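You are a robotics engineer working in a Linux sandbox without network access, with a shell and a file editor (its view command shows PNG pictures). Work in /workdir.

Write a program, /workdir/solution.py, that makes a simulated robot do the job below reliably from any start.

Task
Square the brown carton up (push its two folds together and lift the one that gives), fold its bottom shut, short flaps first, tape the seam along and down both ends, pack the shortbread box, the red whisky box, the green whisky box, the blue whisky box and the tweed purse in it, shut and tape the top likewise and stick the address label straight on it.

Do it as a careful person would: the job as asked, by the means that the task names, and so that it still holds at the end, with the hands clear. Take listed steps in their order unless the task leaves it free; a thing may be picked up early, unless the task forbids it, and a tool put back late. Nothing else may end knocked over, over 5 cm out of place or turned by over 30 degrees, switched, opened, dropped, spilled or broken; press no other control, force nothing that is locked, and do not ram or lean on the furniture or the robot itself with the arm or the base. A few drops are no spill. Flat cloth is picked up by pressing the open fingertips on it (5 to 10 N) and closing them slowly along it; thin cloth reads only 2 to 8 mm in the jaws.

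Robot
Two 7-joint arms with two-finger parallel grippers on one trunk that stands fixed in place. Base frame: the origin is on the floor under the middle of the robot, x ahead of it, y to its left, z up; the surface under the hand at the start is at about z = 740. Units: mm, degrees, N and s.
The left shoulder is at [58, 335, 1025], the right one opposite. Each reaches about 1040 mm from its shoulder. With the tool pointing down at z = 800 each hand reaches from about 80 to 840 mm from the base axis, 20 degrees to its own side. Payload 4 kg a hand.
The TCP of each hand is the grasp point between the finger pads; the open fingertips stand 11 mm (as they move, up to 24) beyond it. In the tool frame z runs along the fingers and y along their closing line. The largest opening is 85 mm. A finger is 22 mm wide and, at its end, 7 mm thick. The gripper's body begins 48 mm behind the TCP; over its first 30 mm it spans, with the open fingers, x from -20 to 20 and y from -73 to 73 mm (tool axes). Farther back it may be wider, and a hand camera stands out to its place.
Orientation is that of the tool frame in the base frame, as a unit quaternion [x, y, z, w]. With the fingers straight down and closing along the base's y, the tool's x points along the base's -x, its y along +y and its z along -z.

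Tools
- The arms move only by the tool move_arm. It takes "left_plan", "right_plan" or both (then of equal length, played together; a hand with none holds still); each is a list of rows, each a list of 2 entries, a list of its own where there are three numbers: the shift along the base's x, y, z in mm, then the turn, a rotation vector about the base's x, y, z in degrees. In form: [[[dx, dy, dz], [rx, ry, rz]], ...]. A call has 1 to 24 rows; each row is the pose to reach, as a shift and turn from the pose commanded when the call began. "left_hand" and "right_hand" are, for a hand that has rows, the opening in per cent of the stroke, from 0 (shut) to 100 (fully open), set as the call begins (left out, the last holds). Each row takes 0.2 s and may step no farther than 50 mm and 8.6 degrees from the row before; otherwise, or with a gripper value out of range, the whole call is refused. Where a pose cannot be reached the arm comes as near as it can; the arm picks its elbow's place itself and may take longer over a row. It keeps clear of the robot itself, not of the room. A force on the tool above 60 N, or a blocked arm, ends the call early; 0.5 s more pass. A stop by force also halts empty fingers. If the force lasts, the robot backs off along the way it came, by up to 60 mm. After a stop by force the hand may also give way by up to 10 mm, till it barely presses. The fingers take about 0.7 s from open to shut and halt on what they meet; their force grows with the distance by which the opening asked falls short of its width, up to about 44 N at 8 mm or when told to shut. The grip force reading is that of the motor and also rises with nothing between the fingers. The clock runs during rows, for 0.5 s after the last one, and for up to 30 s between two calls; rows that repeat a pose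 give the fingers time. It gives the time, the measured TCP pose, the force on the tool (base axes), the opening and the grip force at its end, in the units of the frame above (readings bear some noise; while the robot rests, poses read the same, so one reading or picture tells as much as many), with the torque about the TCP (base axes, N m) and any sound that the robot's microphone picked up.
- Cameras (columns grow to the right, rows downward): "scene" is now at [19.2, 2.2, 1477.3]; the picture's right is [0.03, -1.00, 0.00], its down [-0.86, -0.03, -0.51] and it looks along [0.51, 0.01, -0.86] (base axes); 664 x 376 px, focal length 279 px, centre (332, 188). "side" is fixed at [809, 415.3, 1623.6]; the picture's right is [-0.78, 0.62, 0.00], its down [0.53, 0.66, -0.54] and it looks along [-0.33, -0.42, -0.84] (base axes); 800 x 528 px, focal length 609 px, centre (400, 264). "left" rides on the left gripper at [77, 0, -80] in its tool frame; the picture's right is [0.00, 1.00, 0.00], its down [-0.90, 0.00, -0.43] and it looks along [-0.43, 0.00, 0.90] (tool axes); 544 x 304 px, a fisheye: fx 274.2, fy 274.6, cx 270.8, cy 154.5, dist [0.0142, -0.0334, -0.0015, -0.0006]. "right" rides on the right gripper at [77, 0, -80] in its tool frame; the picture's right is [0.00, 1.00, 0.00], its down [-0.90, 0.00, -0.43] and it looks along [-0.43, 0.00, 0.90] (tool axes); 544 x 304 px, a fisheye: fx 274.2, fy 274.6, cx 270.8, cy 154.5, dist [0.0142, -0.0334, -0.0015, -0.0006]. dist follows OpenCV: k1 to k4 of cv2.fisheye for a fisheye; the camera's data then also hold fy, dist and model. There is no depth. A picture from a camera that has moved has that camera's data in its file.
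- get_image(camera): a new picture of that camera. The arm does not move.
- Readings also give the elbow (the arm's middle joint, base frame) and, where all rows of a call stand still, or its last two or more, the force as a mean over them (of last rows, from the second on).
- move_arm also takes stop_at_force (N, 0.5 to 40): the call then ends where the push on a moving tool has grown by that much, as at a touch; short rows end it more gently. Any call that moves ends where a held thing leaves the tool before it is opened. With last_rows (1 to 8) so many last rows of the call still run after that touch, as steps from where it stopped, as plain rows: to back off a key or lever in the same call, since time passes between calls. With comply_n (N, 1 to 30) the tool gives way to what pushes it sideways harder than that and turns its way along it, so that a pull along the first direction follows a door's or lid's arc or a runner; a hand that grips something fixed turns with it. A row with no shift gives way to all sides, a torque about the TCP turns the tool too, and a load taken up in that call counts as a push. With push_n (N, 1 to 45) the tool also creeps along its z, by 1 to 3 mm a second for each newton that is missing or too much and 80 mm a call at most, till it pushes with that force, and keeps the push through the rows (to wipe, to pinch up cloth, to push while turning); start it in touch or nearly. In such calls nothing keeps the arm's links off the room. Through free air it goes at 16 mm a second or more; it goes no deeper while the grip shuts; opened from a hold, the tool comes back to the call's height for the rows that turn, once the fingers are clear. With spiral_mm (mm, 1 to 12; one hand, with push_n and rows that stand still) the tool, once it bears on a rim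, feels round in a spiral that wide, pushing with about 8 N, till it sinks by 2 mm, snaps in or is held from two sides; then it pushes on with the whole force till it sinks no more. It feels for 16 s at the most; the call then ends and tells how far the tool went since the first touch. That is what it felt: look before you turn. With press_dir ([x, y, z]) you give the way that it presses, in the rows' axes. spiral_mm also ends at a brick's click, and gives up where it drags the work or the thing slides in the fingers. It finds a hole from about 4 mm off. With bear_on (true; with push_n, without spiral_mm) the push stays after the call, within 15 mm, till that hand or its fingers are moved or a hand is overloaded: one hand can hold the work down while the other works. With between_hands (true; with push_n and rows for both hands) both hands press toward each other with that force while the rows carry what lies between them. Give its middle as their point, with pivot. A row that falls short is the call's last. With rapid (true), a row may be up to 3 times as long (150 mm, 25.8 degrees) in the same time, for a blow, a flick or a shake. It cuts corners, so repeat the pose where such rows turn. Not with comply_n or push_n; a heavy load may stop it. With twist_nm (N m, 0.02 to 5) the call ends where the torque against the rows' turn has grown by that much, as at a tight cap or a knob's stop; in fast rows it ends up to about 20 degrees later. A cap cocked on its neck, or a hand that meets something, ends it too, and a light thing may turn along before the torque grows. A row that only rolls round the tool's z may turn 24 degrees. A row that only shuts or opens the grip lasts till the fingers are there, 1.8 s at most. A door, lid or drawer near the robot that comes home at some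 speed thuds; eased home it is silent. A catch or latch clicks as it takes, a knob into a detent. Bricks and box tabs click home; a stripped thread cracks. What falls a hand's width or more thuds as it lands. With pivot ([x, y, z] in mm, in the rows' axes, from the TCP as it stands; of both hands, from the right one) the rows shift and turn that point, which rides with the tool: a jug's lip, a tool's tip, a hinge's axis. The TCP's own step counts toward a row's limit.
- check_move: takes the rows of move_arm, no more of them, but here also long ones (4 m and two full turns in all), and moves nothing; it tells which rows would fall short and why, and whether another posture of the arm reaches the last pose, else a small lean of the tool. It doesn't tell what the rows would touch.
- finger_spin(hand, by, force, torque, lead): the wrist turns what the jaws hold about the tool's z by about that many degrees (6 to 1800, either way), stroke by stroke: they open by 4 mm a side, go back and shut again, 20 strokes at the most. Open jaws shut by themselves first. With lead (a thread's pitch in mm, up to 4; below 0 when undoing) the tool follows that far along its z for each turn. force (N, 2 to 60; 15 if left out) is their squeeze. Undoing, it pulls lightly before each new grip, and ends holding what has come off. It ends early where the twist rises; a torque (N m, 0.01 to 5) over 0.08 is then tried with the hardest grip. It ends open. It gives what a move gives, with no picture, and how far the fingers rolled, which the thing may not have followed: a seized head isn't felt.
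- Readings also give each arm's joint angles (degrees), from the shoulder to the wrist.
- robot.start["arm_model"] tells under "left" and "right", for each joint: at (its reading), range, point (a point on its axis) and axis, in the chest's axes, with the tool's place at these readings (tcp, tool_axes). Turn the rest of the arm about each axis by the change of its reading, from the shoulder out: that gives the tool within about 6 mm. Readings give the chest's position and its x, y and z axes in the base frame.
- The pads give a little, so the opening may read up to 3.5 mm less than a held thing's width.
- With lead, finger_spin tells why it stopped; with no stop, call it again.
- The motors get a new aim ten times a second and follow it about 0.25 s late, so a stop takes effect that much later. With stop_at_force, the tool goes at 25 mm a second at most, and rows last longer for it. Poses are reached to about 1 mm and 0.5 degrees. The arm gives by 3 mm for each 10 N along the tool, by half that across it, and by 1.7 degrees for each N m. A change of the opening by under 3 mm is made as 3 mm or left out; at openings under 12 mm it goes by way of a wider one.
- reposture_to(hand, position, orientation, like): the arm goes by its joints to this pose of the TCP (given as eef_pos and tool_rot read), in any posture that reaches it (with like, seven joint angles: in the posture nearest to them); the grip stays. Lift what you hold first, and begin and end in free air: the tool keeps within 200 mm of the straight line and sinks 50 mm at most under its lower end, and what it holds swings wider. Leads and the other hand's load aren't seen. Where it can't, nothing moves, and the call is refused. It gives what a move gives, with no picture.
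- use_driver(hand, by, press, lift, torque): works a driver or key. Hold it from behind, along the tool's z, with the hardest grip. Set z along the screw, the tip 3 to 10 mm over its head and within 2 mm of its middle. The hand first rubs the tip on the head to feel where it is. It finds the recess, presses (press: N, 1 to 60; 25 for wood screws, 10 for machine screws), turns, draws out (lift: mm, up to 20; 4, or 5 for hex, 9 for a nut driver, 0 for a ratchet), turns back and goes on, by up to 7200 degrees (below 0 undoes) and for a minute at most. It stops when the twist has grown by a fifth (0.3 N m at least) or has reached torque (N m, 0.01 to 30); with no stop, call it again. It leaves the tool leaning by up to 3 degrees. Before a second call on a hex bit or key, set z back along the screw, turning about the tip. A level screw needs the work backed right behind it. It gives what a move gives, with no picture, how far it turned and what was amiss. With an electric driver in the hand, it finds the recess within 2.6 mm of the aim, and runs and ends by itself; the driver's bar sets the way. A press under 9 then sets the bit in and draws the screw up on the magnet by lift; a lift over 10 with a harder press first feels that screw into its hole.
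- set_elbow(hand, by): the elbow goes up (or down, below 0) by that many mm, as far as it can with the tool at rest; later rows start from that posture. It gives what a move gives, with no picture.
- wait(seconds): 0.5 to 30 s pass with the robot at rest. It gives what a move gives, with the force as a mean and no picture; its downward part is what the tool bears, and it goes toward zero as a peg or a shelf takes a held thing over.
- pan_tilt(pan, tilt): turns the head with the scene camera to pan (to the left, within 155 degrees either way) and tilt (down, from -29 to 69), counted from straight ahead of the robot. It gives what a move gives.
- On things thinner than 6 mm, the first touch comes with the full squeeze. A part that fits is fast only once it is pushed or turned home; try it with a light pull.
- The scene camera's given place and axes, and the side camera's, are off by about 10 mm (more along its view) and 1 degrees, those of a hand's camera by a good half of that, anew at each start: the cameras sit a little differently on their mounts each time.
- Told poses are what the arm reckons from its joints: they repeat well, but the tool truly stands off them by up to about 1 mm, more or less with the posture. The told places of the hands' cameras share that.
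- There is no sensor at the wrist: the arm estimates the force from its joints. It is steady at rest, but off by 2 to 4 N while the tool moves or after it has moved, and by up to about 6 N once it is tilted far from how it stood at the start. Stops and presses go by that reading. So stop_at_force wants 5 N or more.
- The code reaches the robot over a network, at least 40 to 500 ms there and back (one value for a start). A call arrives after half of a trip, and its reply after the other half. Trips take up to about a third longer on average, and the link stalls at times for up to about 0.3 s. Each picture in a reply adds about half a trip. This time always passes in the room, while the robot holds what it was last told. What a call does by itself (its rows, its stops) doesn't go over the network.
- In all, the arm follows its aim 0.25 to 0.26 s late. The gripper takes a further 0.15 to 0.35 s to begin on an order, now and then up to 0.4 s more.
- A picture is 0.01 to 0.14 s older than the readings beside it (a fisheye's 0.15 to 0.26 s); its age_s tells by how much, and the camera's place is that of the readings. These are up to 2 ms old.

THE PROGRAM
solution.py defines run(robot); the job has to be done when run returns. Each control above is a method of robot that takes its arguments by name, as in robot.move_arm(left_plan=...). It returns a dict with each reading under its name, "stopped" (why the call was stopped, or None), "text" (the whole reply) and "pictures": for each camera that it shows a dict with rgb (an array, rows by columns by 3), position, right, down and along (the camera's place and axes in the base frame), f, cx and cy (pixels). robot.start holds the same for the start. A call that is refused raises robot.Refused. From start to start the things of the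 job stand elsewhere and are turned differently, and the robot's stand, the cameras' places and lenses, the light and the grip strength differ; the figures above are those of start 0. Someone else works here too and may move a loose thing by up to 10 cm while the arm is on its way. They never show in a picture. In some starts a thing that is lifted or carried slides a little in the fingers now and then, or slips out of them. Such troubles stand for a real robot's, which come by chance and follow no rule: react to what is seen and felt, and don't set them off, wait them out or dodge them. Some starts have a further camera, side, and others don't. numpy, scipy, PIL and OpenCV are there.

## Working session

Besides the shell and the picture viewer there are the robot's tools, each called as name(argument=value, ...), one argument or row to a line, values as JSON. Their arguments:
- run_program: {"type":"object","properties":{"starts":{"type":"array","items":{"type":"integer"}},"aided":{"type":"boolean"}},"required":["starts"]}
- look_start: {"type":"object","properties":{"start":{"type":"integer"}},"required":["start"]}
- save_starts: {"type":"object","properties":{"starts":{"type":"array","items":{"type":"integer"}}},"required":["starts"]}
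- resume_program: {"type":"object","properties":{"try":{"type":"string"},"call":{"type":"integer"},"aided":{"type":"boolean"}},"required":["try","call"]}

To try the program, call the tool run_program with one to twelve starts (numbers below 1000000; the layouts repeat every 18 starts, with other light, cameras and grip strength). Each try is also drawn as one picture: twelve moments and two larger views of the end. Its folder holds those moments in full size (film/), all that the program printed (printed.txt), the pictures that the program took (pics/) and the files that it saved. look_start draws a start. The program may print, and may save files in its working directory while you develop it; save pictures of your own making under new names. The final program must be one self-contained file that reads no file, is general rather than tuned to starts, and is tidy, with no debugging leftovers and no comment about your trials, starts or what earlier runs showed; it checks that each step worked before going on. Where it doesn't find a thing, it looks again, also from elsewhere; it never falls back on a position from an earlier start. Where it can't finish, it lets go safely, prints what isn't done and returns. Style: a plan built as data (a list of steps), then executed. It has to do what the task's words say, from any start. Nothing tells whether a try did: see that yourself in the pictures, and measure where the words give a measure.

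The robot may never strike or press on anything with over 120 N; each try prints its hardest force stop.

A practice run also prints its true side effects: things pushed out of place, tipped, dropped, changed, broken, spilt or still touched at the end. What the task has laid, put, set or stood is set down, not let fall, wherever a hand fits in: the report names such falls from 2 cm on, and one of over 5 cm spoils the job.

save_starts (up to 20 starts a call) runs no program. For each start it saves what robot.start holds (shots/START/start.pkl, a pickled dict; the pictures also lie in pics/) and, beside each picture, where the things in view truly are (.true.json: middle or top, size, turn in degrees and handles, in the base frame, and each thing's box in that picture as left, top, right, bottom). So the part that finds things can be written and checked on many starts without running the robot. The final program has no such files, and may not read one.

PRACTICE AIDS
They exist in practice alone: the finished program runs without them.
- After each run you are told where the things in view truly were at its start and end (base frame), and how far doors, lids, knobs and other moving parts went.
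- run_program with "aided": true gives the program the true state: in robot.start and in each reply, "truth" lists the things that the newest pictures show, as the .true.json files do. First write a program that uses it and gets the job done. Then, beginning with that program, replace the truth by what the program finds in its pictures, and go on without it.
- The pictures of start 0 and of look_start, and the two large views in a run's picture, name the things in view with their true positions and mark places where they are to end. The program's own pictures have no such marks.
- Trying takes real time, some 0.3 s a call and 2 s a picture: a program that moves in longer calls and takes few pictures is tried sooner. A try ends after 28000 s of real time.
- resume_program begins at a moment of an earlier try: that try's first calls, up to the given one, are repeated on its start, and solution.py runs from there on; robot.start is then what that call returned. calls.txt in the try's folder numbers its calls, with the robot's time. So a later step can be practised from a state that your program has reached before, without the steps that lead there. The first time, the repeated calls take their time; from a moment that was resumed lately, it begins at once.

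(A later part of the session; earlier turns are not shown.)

```bash
cd /workdir && cat src/a_core.py
```

```text
import re
from itertools import product

import cv2
import numpy as np
from scipy import ndimage, optimize
from scipy.spatial.transform import Rotation

X, Y, Z = np.eye(3)
HANDS = ("left", "right")
SIDE = {"left": 1, "right": -1}
TABLE = 740.0


class Trouble(Exception):
    """A step did not work out."""


# ---------------------------------------------------------------- geometry

def vec(*v):
    return np.array(v, float)


def norm(v):
    return np.linalg.norm(v, axis=-1)


def unit(v):
    return v / norm(v)[..., None]


def sin(deg):
    return np.sin(np.radians(deg))


def cos(deg):
    return np.cos(np.radians(deg))


def wrap(deg, period=360):
    return (deg + period / 2) % period - period / 2


def turn(axis, deg):
    return Rotation.from_rotvec(unit(axis) * np.radians(deg)).as_matrix()


def axes(z, x):
    """Axes with this z, and with x as near to the given x as may be."""
    z = unit(z)
    x = unit(x - z * (x @ z))
    return np.c_[x, np.cross(z, x), z]


def pose(p=(0, 0, 0), rot=np.eye(3)):
    out = np.eye(4)
    out[:3, :3], out[:3, 3] = rot, p
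    return out


def flat_pose(x, y, yaw, z=TABLE):
    return pose((x, y, z), turn(Z, yaw))


def yaw_of(frame):
    return np.degrees(np.arctan2(frame[1, 0], frame[0, 0]))


def shifted(frame, by):
    return pose(by) @ frame


def at(frame, points):
    return np.asarray(points, float) @ frame[:3, :3].T + frame[:3, 3]


def inv(frame):
    return np.linalg.inv(frame)


def difference(a, b):
    """Shift (mm) and rotation vector (degrees) that lead from pose a to pose b."""
    spin = Rotation.from_matrix(b[:3, :3] @ a[:3, :3].T).as_rotvec()
    return b[:3, 3] - a[:3, 3], np.degrees(spin)


def between(a, b, part):
    shift, spin = difference(a, b)
    rot = Rotation.from_rotvec(np.radians(spin) * part).as_matrix()
    return pose(a[:3, 3] + shift * part, rot @ a[:3, :3])


def subdivide(paths, step, degrees):
    """Cuts paths of equal length into rows that stay in step with one another."""
    rows = [[] for _ in paths]
    for i in range(1, len(paths[0])):
        legs = [difference(p[i - 1], p[i]) for p in paths]
        n = max(1, *(int(np.ceil(max(norm(s) / step, norm(r) / degrees) - 1e-6)) for s, r in legs))
        for out, p in zip(rows, paths):
            out += [between(p[i - 1], p[i], (j + 1) / n) for j in range(n)]
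    return rows


def tip_reach(width):
    """How far the fingertips stand beyond the TCP at this opening."""
    return 23.5 - 0.92 * (56.9 - np.sqrt(57.15 ** 2 - (width / 2 - 5) ** 2))


def tip_pose(point, rot, width=0):
    """The tool's pose with the middle between its fingertips at this point."""
    return pose(point - rot[:, 2] * tip_reach(width), rot)


def viewpoint(eye, target, up):
    """The tool's pose in which its camera looks from eye at target."""
    along = unit(target - eye)
    return pose(eye, axes(along, np.cross(along, up))) @ inv(pose((77, 0, -80), axes(vec(-0.43, 0, 0.9), Y)))


# ---------------------------------------------------------------- arm model

LOW = vec(-175, -126, -175, 2, -175, -117, -175)
HIGH = vec(175, 126, 175, 145, 175, 117, 175)
SENSE = {"left": vec(-1, 1, 1, 1, 1, 1, 1), "right": vec(1, 1, -1, 1, -1, 1, -1)}
SHOULDER = {"left": vec(60, 330, 1025), "right": vec(60, -330, 1025)}
UPPER_ARM, FOREARM, HAND = 420.8, 314.4, 309.5
FLANGE = np.diag([-1.0, -1.0, 1.0])
HAND_BALLS = np.array([  # x, y, z and radius in the tool frame
    (0, 30, 0, 22), (0, -30, 0, 22), (0, 48, -55, 26), (0, -48, -55, 26), (0, 0, -85, 42),
    (78, 0, -97, 26), (-36, 0, -103, 26), (55, 22, -155, 34), (55, -22, -155, 34),
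    (0, 0, -135, 42), (0, 0, -190, 46), (0, 0, -250, 48)], float)


def joint_turn(angle, about_y):
    c, s, o, i = np.cos(angle), np.sin(angle), 0 * angle, 0 * angle + 1
    terms = [c, o, s, o, i, o, -s, o, c] if about_y else [c, -s, o, s, c, o, o, o, i]
    return np.stack(terms, -1).reshape(np.shape(angle) + (3, 3))


def forward(hand, q):
    """TCP, tool axes, elbow, wrist and joint axes for any array of postures."""
    angle = np.radians(q) * SENSE[hand]
    rot, links, joint_axes = np.eye(3), [], []
    for j in range(7):
        rot = rot @ joint_turn(angle[..., j], j % 2)
        links.append(rot[..., 2])
        joint_axes.append(rot[..., 1 if j % 2 else 2] * SENSE[hand][j])
    elbow = SHOULDER[hand] + UPPER_ARM * links[1]
    wrist = elbow + FOREARM * links[3]
    return wrist + HAND * links[6], rot @ FLANGE, elbow, wrist, np.stack(joint_axes, -2)


def tool_at(hand, q):
    return pose(*forward(hand, q)[:2])


def postures(hand, goal, step=6):
    """All postures within the joint ranges that give this pose, one per step of the elbow."""
    span = goal[:3, 3] - HAND * goal[:3, 2] - SHOULDER[hand]
    d = norm(span)
    bend = (d * d - UPPER_ARM ** 2 - FOREARM ** 2) / (2 * UPPER_ARM * FOREARM)
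    if abs(bend) > 1:
        return np.zeros((0, 7))
    swing = np.radians(np.arange(-180, 180, step))[:, None]
    ring = axes(span, Z + 1e-6 * X)
    along = (UPPER_ARM ** 2 + d * d - FOREARM ** 2) / (2 * d)
    out = np.sqrt(UPPER_ARM ** 2 - along ** 2) * (np.cos(swing) * ring[:, 0] + np.sin(swing) * ring[:, 1])
    upper = (along * ring[:, 2] + out) / UPPER_ARM
    fore = (span - upper * UPPER_ARM) / FOREARM
    q4 = np.full(len(upper), np.arccos(bend))
    q2, q1 = np.arccos(np.clip(upper[:, 2], -1, 1)), np.arctan2(upper[:, 1], upper[:, 0])
    rot = joint_turn(q1, 0) @ joint_turn(q2, 1)
    local = np.einsum("nji,nj->ni", rot, fore)
    q3 = np.arctan2(local[:, 1], local[:, 0])
    rest = (rot @ joint_turn(q3, 0) @ joint_turn(q4, 1)).transpose(0, 2, 1) @ goal[:3, :3] @ FLANGE
    found = []
    for s in (1, -1):
        q5 = np.arctan2(s * rest[:, 1, 2], s * rest[:, 0, 2])
        q6 = s * np.arccos(np.clip(rest[:, 2, 2], -1, 1))
        q7 = np.arctan2(s * rest[:, 2, 1], -s * rest[:, 2, 0])
        found.append(np.degrees(np.stack([q1, q2, q3, q4, q5, q6, q7], -1)) * SENSE[hand])
    q = np.concatenate(found)
    return q[joint_margin(q) >= 0]


def follow(hand, q, rows):
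    """The postures through which rows take the arm, and by how much it misses them."""
    track, miss = [q], np.zeros(q.shape[:-1])
    for row in rows:
        for _ in range(3):
            tcp, rot, elbow, wrist, joint_axes = forward(hand, q)
            pivots = np.stack([SHOULDER[hand] + 0 * elbow] * 3 + [elbow] * 2 + [wrist] * 2, -2)
            jac = np.concatenate([np.cross(joint_axes, tcp[..., None, :] - pivots) / 300, joint_axes], -1)
            spin = np.cross(np.swapaxes(rot, -1, -2), row[:3, :3].T).sum(-2) / 2
            error = np.concatenate([(row[:3, 3] - tcp) / 300, spin], -1)
            gram = np.swapaxes(jac, -1, -2) @ jac + 1e-3 * np.eye(6)
            q = q + np.degrees(jac @ np.linalg.solve(gram, error[..., None]))[..., 0]
        track.append(q)
        miss = np.maximum(miss, 300 * norm(error))
    return np.array(track), miss


def joint_margin(q):
    return np.minimum(q - LOW, HIGH - q).min(-1)


def arm_balls(hand, q, load=()):
    """Balls that cover the links (the first ten), the hand and what it holds."""
    tcp, rot, elbow, wrist, _ = forward(hand, q)
    links = [SHOULDER[hand] + (elbow - SHOULDER[hand]) * f for f in (0.35, 0.55, 0.75, 1)]
    links += [elbow + (wrist - elbow) * f for f in (0.22, 0.42, 0.62, 0.8, 1)] + [wrist + 55 * rot[..., 2]]
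    carried = np.vstack([HAND_BALLS, *load])
    held = tcp[..., None, :] + carried[:, :3] @ np.swapaxes(rot, -1, -2)
    radii = np.r_[55, 55, 58, 68, 52, 48, 48, 50, 60, 48, carried[:, 3]]
    return np.concatenate([np.stack(links, -2), held], -2), radii


def block(frame, low, high):
    """An obstacle: the space between two corners given in a frame."""
    low, high = vec(*low), vec(*high)
    return inv(frame @ pose((low + high) / 2)), (high - low) / 2


def distance_to(blocks, points):
    least = np.full(points.shape[:-1], 1e3)
    for into, half in blocks:
        d = np.abs(at(into, points)) - half
        least = np.minimum(least, norm(np.maximum(d, 0)) + np.minimum(d.max(-1), 0))
    return least


OWN_BODY = [block(pose(), (-60, -45, 700), (45, 45, 1420)), block(pose(), (-70, -100, 1420), (70, 100, 1560)),
            block(pose(), (-200, -420, 600), (140, 420, 745))]


# ---------------------------------------------------------------- moving the arms

class Arms:
    """Moves the arms to absolute poses, in postures that keep clear of the obstacles."""

    def __init__(self, robot):
        self.robot, self.state = robot, robot.start
        self.aim = {h: self.tool(h) for h in HANDS}
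        self.load = {h: [] for h in HANDS}
        self.obstacles = lambda hand: []
        self.random = np.random.default_rng(0)

    def tool(self, hand):
        return pose(self.state[hand + "_eef_pos"], Rotation.from_quat(self.state[hand + "_tool_rot"]).as_matrix())

    def joints(self, hand):
        return vec(*self.state[hand + "_joint angles"])

    def force(self, hand):
        return vec(*self.state[hand + "_ft_force"])

    def width(self, hand):
        return self.state[hand + "_grip_width"]

    def wait(self, seconds):
        self.state = self.robot.wait(seconds=seconds)

    def grip(self, **widths):
        self.move(**{h: self.aim[h] for h in widths}, **{h + "_width": w for h, w in widths.items()}, hold=3)

    def move(self, left=None, right=None, left_width=None, right_width=None, step=40, degrees=7, hold=0,
             may_stop=False, **options):
        """Runs through the given poses. Returns why it stopped, which is trouble unless may_stop."""
        goals = {h: g if isinstance(g, list) else [g] for h, g in zip(HANDS, (left, right)) if g is not None}
        rows = subdivide([[self.aim[h], *g] for h, g in goals.items()], step, degrees)
        rows = {h: r + r[-1:] * hold for h, r in zip(goals, rows)}
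        grips = {h + "_hand": float(np.clip(w / 0.85, 0, 100))
                 for h, w in zip(HANDS, (left_width, right_width)) if w is not None}
        stopped = None
        while not stopped and all(rows.values()):
            plans = {h + "_plan": [[v.tolist() for v in difference(self.aim[h], row)] for row in r[:24]]
                     for h, r in rows.items()}
            self.state = self.robot.move_arm(**plans, **grips, **options)
            stopped, done, grips = self.state["stopped"], 24, {}
            self.report()
            for h, r in rows.items():
                self.aim[h] = r[:24][-1]
                off = norm(self.aim[h][:3, 3] - self.tool(h)[:3, 3])
                if off > 15 and not stopped and "push_n" not in options:
                    stopped = f"the {h} hand fell short"
                if stopped or "push_n" in options or (off > 2 and norm(self.force(h)) < 5):
                    self.aim[h] = self.tool(h)
            if stopped and "left the tool" in stopped and not any(self.load[h] for h in rows):
                stopped, done = None, max(1, int(re.search(r"row (\d+)", self.state["text"]).group(1)) - 1)
                done = min(done, len(next(iter(rows.values()))))
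                rest = subdivide([[self.aim[h], *r[done:]] for h, r in rows.items()], 49, 8.4)
                rows, done = dict(zip(rows, rest)), 0
            rows = {h: r[done:] for h, r in rows.items()}
        if stopped and not may_stop:
            raise Trouble(stopped)
        return stopped

    def report(self):
        pass

    def clearance(self, hand, q, links_only=False, other_arm=True):
        """The least gap between the arm in these postures and anything else."""
        centres, radii = arm_balls(hand, q, self.load[hand])
        if links_only:
            centres, radii = centres[..., :10, :], radii[:10]
        other = HANDS[hand == "left"]
        bases = [block(pose(SHOULDER[other]), (-45, -45, -290), (45, 45, 45))]
        gap = (distance_to(OWN_BODY + bases + self.obstacles(hand), centres) - radii).min(-1)
        own_base = [block(pose(SHOULDER[hand]), (-45, -45, -290), (45, 45, 45))]
        gap = np.minimum(gap, (distance_to(own_base, centres[..., 6:, :]) - radii[6:]).min(-1))
        if other_arm:
            theirs, their_radii = arm_balls(other, self.joints(other), self.load[other])
            squares = (centres ** 2).sum(-1)[..., None] - 2 * centres @ theirs.T + (theirs ** 2).sum(-1)
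            gap = np.minimum(gap, (np.sqrt(np.abs(squares)) - their_radii - radii[:, None]).min((-1, -2)))
        return gap

    def rate(self, hand, path, push=None, q=None):
        """Postures to begin a path in, the best first, and their costs; under 100 is sound."""
        q = postures(hand, path[0]) if q is None else q
        if not len(q):
            return q, np.array([1e4])
        track, miss = follow(hand, q, subdivide([path], 45, 9)[0])
        _, rot, elbow, _, joint_axes = forward(hand, track)
        outward = SIDE[hand] * elbow[..., 1]
        cost = 0.25 * np.maximum(0, 24 - joint_margin(track).min(0)) ** 2 + 10 * np.maximum(0, miss - 1)
        cost += 0.08 * np.maximum(0, 35 - self.clearance(hand, track, True, False).min(0)) ** 2
        cost += 0.1 * np.maximum(0, 330 - outward).max(0) + 0.02 * np.maximum(0, outward - 450).max(0)
        cost += 0.05 * np.maximum(0, 1150 - elbow[..., 2]).max(0) + 0.1 * np.maximum(0, -elbow[..., 0]).max(0)
        cost += 0.5 * np.maximum(0, np.abs(np.diff(track, axis=0)).max((0, 2), initial=0) - 12)
        if push is not None:
            lever = np.abs(np.cross(joint_axes[-1, :, 4:6], (HAND + 24) * rot[-1, :, None, :, 2]) @ push).max(-1)
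            cost += 3 * np.maximum(0, 50 - 9000 / lever)
        order = np.argsort(cost + 0.15 * np.abs(q - self.joints(hand)).max(1))
        return q[order], cost[order]

    def route(self, hand, goal):
        """Postures that lead to the goal by straight joint moves which keep clear, or None."""
        ends = np.array([self.joints(hand), goal])
        end_gaps = self.clearance(hand, ends)

        def free(a, b):
            q = np.linspace(a, b, int(np.abs(a - b).max() / 6) + 4)[1:-1]
            need = np.minimum(22, (end_gaps - 4 + 0.6 * np.abs(q[..., None, :] - ends).max(-1)).min(-1))
            return (self.clearance(hand, q) >= need).all(0)

        if free(ends[0], ends[1]):
            return [goal]
        ready = vec(-10, 10, -10 * SIDE[hand], 105, 0, 62, 0)
        trees = [[[q]] for q in ends]
        for spread in (12, 20, 20, 30, 30, 40, 40, 50, 50, 50):
            seeds = [np.array([branch[-1] for branch in tree]) for tree in trees]
            a, b = (s[self.random.integers(len(s), size=150)] for s in seeds)
            via = a + (b - a) * self.random.uniform(-0.2, 1.2, (150, 1)).clip(0, 1)
            via += (ready - via) * self.random.random((150, 1)) ** 2 * (1, 1, 1, 1, 1, 1, 0)
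            via = np.clip(via + self.random.normal(0, spread, via.shape), LOW + 10, HIGH - 10)
            via = via[self.clearance(hand, via) > 25]
            if not len(via):
                continue
            nearest = [norm(via[:, None] - s).argmin(1) for s in seeds]
            linked = [free(s[n], via) for s, n in zip(seeds, nearest)]
            ways = [trees[0][nearest[0][i]] + [via[i]] + trees[1][nearest[1][i]][::-1]
                    for i in np.flatnonzero(linked[0] & linked[1])]
            if ways:
                way = min(ways, key=lambda w: norm(np.diff(w, axis=0)).sum())
                for i in range(len(way) - 2, 0, -1):
                    if free(way[i - 1], way[i + 1]):
                        del way[i]
                return way[1:]
            for tree, near, ok in zip(trees, nearest, linked):
                tree += [tree[near[i]] + [via[i]] for i in np.flatnonzero(ok)]
        return None

    def reposture(self, hand, q, goal=None, splits=2):
        """A straight joint move, cut into pieces along which the tool stays near a straight line."""
        start = self.joints(hand)
        tcp = forward(hand, np.linspace(start, q, 15))[0]
        bow = norm(tcp - np.linspace(tcp[0], tcp[-1], 15)).max()
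        if bow < 150 and tcp[:, 2].min() > min(tcp[0, 2], tcp[-1, 2]) - 30:
            end = tool_at(hand, q) if goal is None else goal
            try:
                self.state = self.robot.reposture_to(hand=hand, position=end[:3, 3].tolist(), like=q.tolist(),
                                                     orientation=Rotation.from_matrix(end[:3, :3]).as_quat().tolist())
            except self.robot.Refused:
                splits -= 1
            else:
                self.report()
                self.aim[hand] = self.tool(hand)
                if self.state["stopped"]:
                    raise Trouble(self.state["stopped"])
                return True
        return splits >= 0 and self.reposture(hand, start + 0.45 * (q - start), None, splits) \
            and self.reposture(hand, q, goal, splits)

    def travel(self, hand, *path, push=None, then=None):
        """Goes to the first pose of a path, in a posture from which the rest of it can be followed."""
        q, cost = self.rate(hand, list(path), push)
        if then is not None and len(q):
            cost = cost + 0.4 * np.abs(q - then).max(1)
            q, cost = q[np.argsort(cost)], np.sort(cost)
        for goal in list(q[cost < min(cost[0] + 40, 500)][:3]) * 2 if len(q) else ():
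            legs = self.route(hand, goal)
            if legs and all(self.reposture(hand, via) for via in legs[:-1]) and self.reposture(hand, goal, path[0]):
                return
        raise Trouble(f"the {hand} arm finds no way")
```

```bash
cd /workdir && sed -n 1,420p src/c_job.py
```

```text
# ---------------------------------------------------------------- the job

LONG, SHORT, FLAP, CARD = 220.0, 150.0, 75.0, 3.0  # the carton, inside its walls
GOODS = {"shortbread box": (110, 55, 36), "red whisky box": (110, 36, 36), "green whisky box": (110, 36, 36),
         "blue whisky box": (110, 36, 36), "tweed purse": (90, 56, 24)}
HALF = vec(LONG / 2 + CARD, SHORT / 2 + CARD, 50.5)


def touching(point, rot, towards, width=0):
    """The tool's pose with the fingertip edge that leads in a direction at this point."""
    lead = 11 * np.clip(30 * rot[:, 0] @ towards, -1, 1)
    return tip_pose(point - rot[:, 0] * lead, rot, width)


def raised(frame, by):
    return shifted(frame, Z * by)


class Job(Senses):

    def tall_blocks(self):
        """Wall lamps, picture light, leaflets, wall, stave rack and label stand, from the table's front edge."""
        return [block(self.room, low, high) for low, high in (
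            ((372, -400, 460), (900, -95, 580)), ((535, -180, 350), (900, 140, 410)),
            ((500, -1200, 0), (900, 1200, 70)), ((530, -1200, 0), (900, 1200, 150)),
            ((560, -1200, 0), (900, 1200, 275)), ((690, -1200, 0), (900, 1200, 1200)),
            ((80, -1200, 0), (900, -410, 148)), ((370, -430, 0), (900, -210, 78)))]

    def room_blocks(self):
        return self.tall_blocks() + [block(self.room, (0, -1200, -100), (900, 1200, 45))]

    def all_blocks(self, hand):
        return self.room_blocks() + ([] if self.carton is None else [block(self.carton, *self.extent())])

    def extent(self):
        return -HALF - Z * self.flaps[0], HALF + Z * self.flaps[1]

    def awkwardness(self, paths):
        """The cost of paths for the arms, with that of coming near the room or each other."""
        balls = np.vstack([HAND_BALLS[2:], (0, 0, -HAND, 60)])
        centres = [np.array([at(p, balls[:, :3]) for p in path]) for path in paths.values()]
        gap = min((distance_to(self.room_blocks(), c) - balls[:, 3]).min() for c in centres)
        if len(centres) == 2:
            apart = norm(centres[0][:, :, None] - centres[1][:, None]) - balls[:, 3] - balls[:, 3:]
            gap = min(gap, apart.min() - 10)
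        return sum(self.rate(h, path)[1][0] for h, path in paths.items()) + 0.5 * max(0, 10 - gap) ** 2

    def easiest(self, paths_of, *choices):
        """The combination of choices whose paths suit the arms best."""
        return min(product(*choices), key=lambda c: self.awkwardness(paths_of(*c)))

    def both(self, path_of, **options):
        return self.move(**{h: path_of(h) for h in HANDS}, **options)

    def travel_both(self, paths):
        for h in HANDS:
            self.travel(h, *paths[h])

    def squeeze(self, left, right, force):
        self.move(left, right, step=50, degrees=8.5, push_n=force, between_hands=True)

    # ------------------------------------------------------------ squaring up

    def square_up(self):
        a, b = self.flat[:3, 0], self.flat[:3, 1]
        middle = self.flat[:3, 3].copy()

        def stop(s, lean, height=0.8):
            return touching(middle + a * s + Z * (height + 22 * sin(lean)), turn(b, -lean) @ axes(-Z, -a), a, 10)

        def lifter(s, height, lean=0):
            return touching(middle + a * s + Z * height, turn(b, lean) @ axes(-Z, a), -a, 10)

        def arc(angle):
            return lifter(LONG / 2 + SHORT * cos(angle) + CARD * sin(angle), SHORT * sin(angle) - 5)

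        def catch(angle, sink=0, back=0):
            z, y = -cos(60) * a - sin(60) * Z, -sin(60) * a + cos(60) * Z
            corner = middle + a * (LONG / 2 + (SHORT - sink) * cos(angle)) + Z * (CARD + (SHORT - sink) * sin(angle))
            corner += CARD * (Z + a * np.tan(np.radians(90 - max(angle, 80) / 2)))
            tips = corner - 20 * (a / np.tan(np.radians(max(angle, 60))) + Z) + 20 * y
            return pose(tips - z * 22 + (a + Z) * 0.7 * back, axes(z, b))

        self.grip(left=34, right=34)
        self.travel("left", stop(-117, 6, 90), stop(-117, 6), push=a)
        self.travel("right", lifter(266, 90, -4), lifter(266, 1, -4), push=a)
        self.move(stop(-117, 6, 10), lifter(266, 10, -4))
        self.move([stop(-117, 6), stop(-106, 6)], [lifter(266, 1, -4), lifter(256, 1, -4)], step=5)
        for force, rise, inward, n in ((42, 12, 0, 8), (22, 35, 6, 8), (6, 6, 2, 4)):
            rows = [shifted(self.aim["right"], (Z * rise - a * inward) * (i + 1) / n) for i in range(n)]
            self.squeeze([self.aim["left"]] * n, rows, force)
        middle += a * ((at(self.tool("left"), (-11, 0, 23.5)) - middle) @ a + 111)
        angles = range(30, 86, 5)
        self.move([stop(-111 - 2 * sin(t), np.clip(t - 40, 6, 25)) for t in angles], [arc(t) for t in angles],
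                  step=20, hold=12)
        self.move(right=[arc(t) for t in range(80, 19, -10)] + [lifter(265, 80), lifter(265, 200)], step=25)
        self.grip(right=40)
        self.travel("right", catch(28, 0, 70), catch(90), catch(131))
        self.move(right=[catch(28, 0, 25), catch(28)], step=12)
        self.move(right=[catch(t, 3 * np.clip((t - 60) / 30, 0, 1)) for t in range(30, 91, 6)], step=20)
        self.move(right=catch(90, 3), hold=5, push_n=18, press_dir=[0, 0, -1])
        sink = catch(90)[2, 3] - self.tool("right")[2, 3] + 5
        self.aim["right"] = raised(self.tool("right"), -5)
        self.move(left=[stop(-140, 25, 30), stop(-250, 25, 200)])
        self.move(right=[catch(t, sink * np.clip((126 - t) / 20, 0, 1)) for t in range(96, 133, 6)], step=20)
        self.wait(8)
        self.move(right=[catch(t, sink * np.clip((126 - t) / 20, 0, 0.6)) for t in range(126, 89, -6)], step=20)
        self.move(right=catch(90, 0, 70), step=15)
        self.carton = pose(middle + Z * HALF[1], axes(b, a))

    # ------------------------------------------------------------ carrying the carton between both hands

    def resting(self, frame, lift=0):
        """The carton's pose at the height at which it stands on the table."""
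        low, high = self.extent()
        down = frame[2, :3]
        out = frame.copy()
        out[2, 3] = TABLE + lift - np.minimum(down * low, down * high).sum()
        return out

    def carry(self, rolling, angles, leans, phases, rise=0):
        """Rolls or swivels the carton on to the work spot, held by the walls that face left and right."""
        self.find_carton()
        start = self.carton
        k = np.argmax(np.abs(start[1, :3]))
        across = start[:3, k] * np.sign(start[1, k])

        def course(angle):
            rots = [turn(across if rolling else Z, angle * f) @ start[:3, :3] for f in np.linspace(0, 1, 16)]
            return [self.resting(pose(p, rot), 10) for p, rot in zip(np.linspace(start[:3, 3], self.spot, 16), rots)]

        def held(h, angle, lean, phase, frame, gap=0):
            out, slant = SIDE[h] * across, turn(across, phase * (np.sign(angle) if rolling else SIDE[h])) @ -Z
            rot = axes(-out * cos(lean) + slant * sin(lean), -slant)
            offset = turn(across, -angle * rolling) @ Z * rise
            return frame @ inv(start) @ touching(start[:3, 3] + offset + out * (HALF[k] + gap), rot, -out, 85)

        def paths(*slant):
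            frames = course(slant[0])
            end = self.resting(frames[-1])
            return {h: [raised(held(h, *slant, start, 40), 40), held(h, *slant, start, 40),
                        *[held(h, *slant, f) for f in frames[::3]],
                        held(h, *slant, end, 25), raised(held(h, *slant, end, 40), 40)] for h in HANDS}

        slant = self.easiest(paths, angles, leans, phases)
        frames, path = course(slant[0]), paths(*slant)
        end = self.resting(frames[-1])
        self.grip(left=85, right=85)
        self.travel_both(path)
        self.both(lambda h: path[h][1])
        self.both(lambda h: held(h, *slant, start), step=10)
        self.squeeze([self.aim["left"]] * 5, [self.aim["right"]] * 5, 15)
        gap = {h: (self.tool(h) - held(h, *slant, start))[:3, 3] @ across * SIDE[h] for h in HANDS}
        self.squeeze(*[[held(h, *slant, f, gap[h]) for f in frames] for h in HANDS], 15)
        self.squeeze(*[[raised(self.aim[h], -d) for d in (3, 6, 8, 10, 11)] for h in HANDS], 12)
        self.both(lambda h: held(h, *slant, end, gap[h] + 25), step=8)
        self.both(lambda h: path[h][-1])
        self.carton = end @ inv(start) @ shifted(start, across * (gap["left"] - gap["right"]) / 2)

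    def stand_bottom_up(self):
        self.carry(True, [90], (20, 27, 35, 45), (-45, -30, -15, -5))

    def turn_lengthwise(self):
        self.spot, yaw = at(self.room, (150, 70, 0)), 10
        for left in range(int(abs(wrap(yaw - yaw_of(self.carton), 180)) // 52), -1, -1):
            self.carry(False, [wrap(yaw - yaw_of(self.carton), 180) / (left + 1)], (65, 80), (-15, 0, 15), 20)

    # ------------------------------------------------------------ flaps

    def top(self):
        """The middle of the upper face as it is with the flaps shut; x runs along the seam."""
        return flat_pose(*self.carton[:2, 3], wrap(yaw_of(self.carton), 180), self.carton[2, 3] + HALF[2] + CARD)

    def flap_path(self, h, long, out, lean, sway, angles, lever=52):
        """Poses that take shut fingers to a flap (2), push it through angles (13) and leave it (6).

        A flap stands upright at 0 degrees and is shut at 90."""
        top, face = self.top(), np.sign(angles[-1])
        hinge = top[:3, 3] + out * (SHORT if long else LONG) / 2 - Z * (CARD if long else 6.5)
        side = np.cross(Z, out)
        side *= np.sign(side @ (SHOULDER[h] - hinge))
        rot = axes(-out * sin(lean) - side * sin(sway) - Z * cos(lean), out)

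        def on_flap(angle):
            along, normal = Z * cos(angle) - out * sin(angle), face * (out * cos(angle) + Z * sin(angle))
            bulk = 11 * abs(rot[:, 0] @ normal) + 7 * abs(rot[:, 1] @ normal)
            return tip_pose(hinge + along * lever + normal * (CARD * (face > 0) + bulk), rot)

        ready = shifted(on_flap(0), face * out * (20 + FLAP * abs(sin(angles[0]))))
        back = [on_flap(t) for t in np.linspace(angles[-1], angles[-1] - face * 65, 5)]
        return [raised(ready, 97 - lever), ready, *[on_flap(t) for t in np.linspace(0, angles[-1], 13)],
                *back, raised(back[-1], top[2, 3] + 125 - back[-1][2, 3])]

    def bend(self, long, angles, hold):
        """Pushes a pair of flaps through these angles, one with each hand."""
        self.find_carton()
        top = self.top()

        def paths(sign, lean_left, lean_right, sway):
            return {h: self.flap_path(h, long, top[:3, int(long)] * sign * SIDE[h], lean, sway, angles)
                    for h, lean in zip(HANDS, (lean_left, lean_right))}

        sideways = top[1, int(long)]
        if abs(sideways) > 0.7:
            rows = paths(*self.easiest(paths, [np.sign(sideways)], (20, 30), (20, 30), (0, 12)))
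        else:
            rows = paths(*self.easiest(paths, (1, -1), (0, 12, 24), (0, 12, 24), (0, 12)))
        self.grip(left=0, right=0)
        self.travel_both(rows)
        self.both(lambda h: rows[h][1:15], step=15)
        if angles[-1] > 100:
            self.both(lambda h: self.aim[h], hold=8, push_n=13, press_dir=[0, 0, -1])
        self.wait(hold)
        self.both(lambda h: rows[h][15:], step=20)

    def best_flap_path(self, h, long, out, angles, aside=(0, 0, 0)):
        def paths(*slant):
            return {h: [shifted(p, aside) for p in self.flap_path(h, long, out, *slant, angles, 55)]}

        return paths(*self.easiest(paths, (24, 30), (0, 12)))[h]

    def shut_top(self):
        """The goods keep the short flaps from being creased hard, so a hand holds them till a long one does."""
        self.find_carton()
        top = self.top()
        a, b = (top[:3, k] * np.sign(top[1, k]) for k in (0, 1))
        rot = axes(-Z * cos(8) - b * sin(8), b)

        def span(angle, back=0):
            pad = a * (LONG / 2 - 63 * sin(angle) + CARD * cos(angle)) + Z * (63 * cos(angle) - 4)
            return touching(top[:3, 3] + pad + a * (back - 42.5) + b * 25, rot, -Z, 85)

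        short = self.best_flap_path("right", False, -a, (0, 99), -20 * b)
        first = self.best_flap_path("right", True, -b, (-30, 90))
        second = self.best_flap_path("left", True, b, (-30, 92))
        left = [raised(span(0, 20), 40), span(0, 20), *[span(t) for t in np.linspace(0, 95, 13)]]
        self.grip(left=85, right=0)
        self.travel_both({"left": left, "right": short})
        self.move(left[1:], short[1:15], step=15)
        self.move(right=short[15:], step=20)
        self.travel("right", *first)
        self.move(right=first[1:11], step=15)
        self.move(left=raised(left[-1], 130), step=20)
        self.move(right=first[11:15], step=15)
        self.grip(left=0)
        self.move(right=self.aim["right"], hold=5, push_n=15, press_dir=[0, 0, -1], bear_on=True)
        self.travel("left", *second)
        self.move(left=second[1:15], step=15)
        self.move(left=self.aim["left"], hold=5, push_n=13, press_dir=[0, 0, -1])
        self.snap("side")
        self.wait(8)
        self.move(second[15:], first[15:], step=20)
        self.flaps[int(self.carton[2, 2] > 0)] = 48

    def fold_short(self):
        self.bend(False, (0, 132), 20)

    def fold_long(self):
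        self.bend(True, (0, 91), 8)
        self.flaps[int(self.carton[2, 2] > 0)] = 48

    # ------------------------------------------------------------ taping

    def taping_room(self, top, tilt):
        """How much room the right arm and the gun have, at the least, while taping a carton at this place."""
        grip = gun_grip(tilt)
        path = [over_seam(top, *p) @ grip for p in TAPE_WAY[1:]]
        q = postures("right", path[0], 12)
        if not len(q):
            return -1e3
        track, miss = follow("right", q, subdivide([path], 70, 15)[0])
        centres, radii = arm_balls("right", track, [gun_balls(grip)])
        gap = (distance_to(OWN_BODY + self.tall_blocks(), centres) - radii).min((0, 2))
        return (np.minimum(gap, 2 * joint_margin(track).min(0)) - 5 * np.maximum(0, miss - 3)).max()

    def gun_tilts(self):
        """The leans with which the right hand gets at the gun's handle."""
        def cost(tilt):
            grasp = self.gun @ gun_grip(tilt + 2)
            return self.rate("right", [raised(grasp, 100), grasp])[1][0]

        costs = {tilt: cost(tilt) for tilt in (6, 16, 26, 36)}
        return [tilt for tilt in costs if costs[tilt] < min(costs.values()) + 120]

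    def take_gun(self):
        self.find_carton()
        rooms = {t: round(self.taping_room(self.top(), t)) for t in self.gun_tilts()}
        print(rooms)
        tilt = max(self.gun_tilts(), key=lambda t: self.taping_room(self.top(), t))
        self.in_hand = gun_grip(tilt)
        grasp = self.gun @ gun_grip(tilt + 2)
        self.grip(right=42)
        self.travel("right", raised(grasp, 100), grasp, then=self.rate("right", self.tape_path())[0][0])
        self.move(right=grasp, step=20)
        self.grip(right=0)
        self.load["right"] = [gun_balls(self.in_hand)]
        self.move(right=[raised(grasp, 20), raised(grasp, 150)], step=20)

    def return_gun(self):
        grasp = self.gun @ self.in_hand
        self.travel("right", raised(grasp, 100), grasp)
        self.move(right=raised(grasp, 15), step=20)
        self.move(right=raised(grasp, -2), step=4)
        self.load["right"] = []
        self.grip(right=42)
        self.move(right=raised(grasp, 110), step=25)

    def gun_pose(self, *place):
        return over_seam(self.top(), *place) @ self.in_hand

    def roller(self):
        return (inv(self.top()) @ self.tool("right") @ inv(self.in_hand))[[0, 2], 3]

    def hold_seam(self):
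        top = self.top()

        def straddle(lean, side, height):
            rot = axes(top[:3, 0] * sin(lean) - Z * cos(lean), side * top[:3, 0])
            return touching(at(top, (-85, 0, height)), rot, -Z, 70)

        choice = self.easiest(lambda *c: {"left": [straddle(*c, 80), straddle(*c, 0)]}, (15, 25, 35), (-1,))
        self.grip(left=70)
        self.travel("left", straddle(*choice, 80), straddle(*choice, 0))
        self.move(left=[straddle(*choice, 40), straddle(*choice, 1)], step=10)
        self.move(left=self.aim["left"], hold=5, push_n=18, press_dir=[0, 0, -1], bear_on=True)

    def tape_path(self):
        return [self.gun_pose(*p) for p in TAPE_WAY]

    def tape_ready(self):
        self.find_carton()
        self.travel("right", *self.tape_path())
        self.hold_seam()
        self.snap("scene")
        self.find_held_gun()

    def roll(self, *places, **options):
        """Takes the roller slowly through places (along, height, pitch)."""
        self.move(right=[self.gun_pose(*p) for p in places], step=5, degrees=3, **options)

    def roll_pressed(self, *places):
        self.roll(*places, hold=2 if len(places) > 1 else 7, push_n=12, press_dir=[0, 0, -1])

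    def roll_clear(self, *places):
        self.roll(*places, hold=2)
        self.aim["right"] = self.tool("right")

    def press_wall(self, along, height, pitch):
        """Brings the roller against an end wall, so lightly that the gun does not pry the fingers apart."""
        outward = np.sign(along)
        self.roll_clear((along + 7 * outward, height, pitch))
        free, lack = self.force("right"), 4
        for _ in range(6):
            along -= outward * np.clip(lack, 2, 5)
            self.roll((along, height, pitch), hold=2)
            lack = 7.5 - outward * (self.force("right") - free) @ self.top()[:3, 0]
            print("wall", round(along, 1), round(lack, 1), self.roller())
            if lack < 1:
                return along
        raise Trouble("the gun does not meet the carton's end")

    def tape(self):
        self.find_carton()
        self.move(right=[self.gun_pose(150, -15, 52, 30), self.gun_pose(142, -38, 48)], step=30)
        along = self.press_wall(125, -38, 48)
        end = self.roller()[0] - 10
        self.roll((along, -4, 48), (end + 9, 13, 48), (end + 5, 21, 56), (end - 4, 17, 75))
        self.roll_pressed((end - 4, 17, 75))
        height = self.roller()[1]
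        self.roll_pressed((end - 35, height, 80), (-5, height, 85))
        self.hold_flap()
        end, height = end - 226, self.roller()[1]
        self.roll_pressed((-70, height, 95), (end + 5, height, 108))
        height = self.roller()[1] - 12
        self.roll((end - 17, height + 12, 112), (end - 19, height + 8, 128))
        along = self.press_wall(end - 11, height - 9, 143)
        self.roll((along + 1, height - 44, 143))
        print(self.roller(), self.force("right"), self.width("right"))
        for pitch in (128, 122, 116):
            self.roll((along + 2, height - 44, pitch), hold=2)
            if "snap" in self.state["text"]:
                break
        self.move(right=[self.gun_pose(-145, -40, 125), self.gun_pose(-150, 40, 110)], step=12)
        self.move(left=shifted(self.aim["left"], Z * 70 + self.top()[:3, 1] * 50), step=20)
        self.flaps[int(self.carton[2, 2] > 0)] = 3

    def hold_flap(self):
        top = self.top()
        hold = touching(at(top, (0, 55, 0)), axes(-top[:3, 1] * sin(35) - Z * cos(35), -top[:3, 0]), -Z)
        self.move(left=raised(self.aim["left"], 25), step=15)
        self.move(left=[shifted(self.aim["left"], top[:3, 1] * 90), shifted(hold, top[:3, 1] * 20 + Z * 25),
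                        raised(hold, 8)], left_width=0)
        self.move(left=raised(hold, 3), hold=6, push_n=18, press_dir=[0, 0, -1], bear_on=True)

    # ------------------------------------------------------------ packing

    def stand_upright(self):
        self.spot = at(self.room, (np.clip(470 - self.room[0, 3], 150, 190), 30, 0))
        self.carry(True, [-90], (20, 27, 35), (-75, -60, -45))
        self.carry(True, [-90], (20, 27, 35), (-85, -75, -60), 8)

    def spread(self):
        self.bend(True, (0, -60), 4)

    def pack(self, name, lower_at, shove_to, floor):
        """Lowers a thing into the carton, crosswise, and moves it along, which shoves its neighbour aside."""
        length, width, height = GOODS[name]
        self.find_carton()
        place, top = self.find_thing(name), self.top()

        def paths(hand, pick_side, put_side):
            h = HANDS[hand]
            grasp = place @ tip_pose(Z * (height - 19), axes(-Z, pick_side * X), width)
            put = top @ tip_pose(vec(lower_at, 0, floor + height - 19 - 107), axes(-Z, put_side * Y), width)
            return {h: [raised(grasp, 80), raised(grasp, 200), raised(put, 200 - floor)]}

        (h, path), = paths(*self.easiest(paths, (0, 1), (1, -1), (1, -1))).items()
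        grasp, put = raised(path[0], -80), raised(path[2], floor - 200)
```

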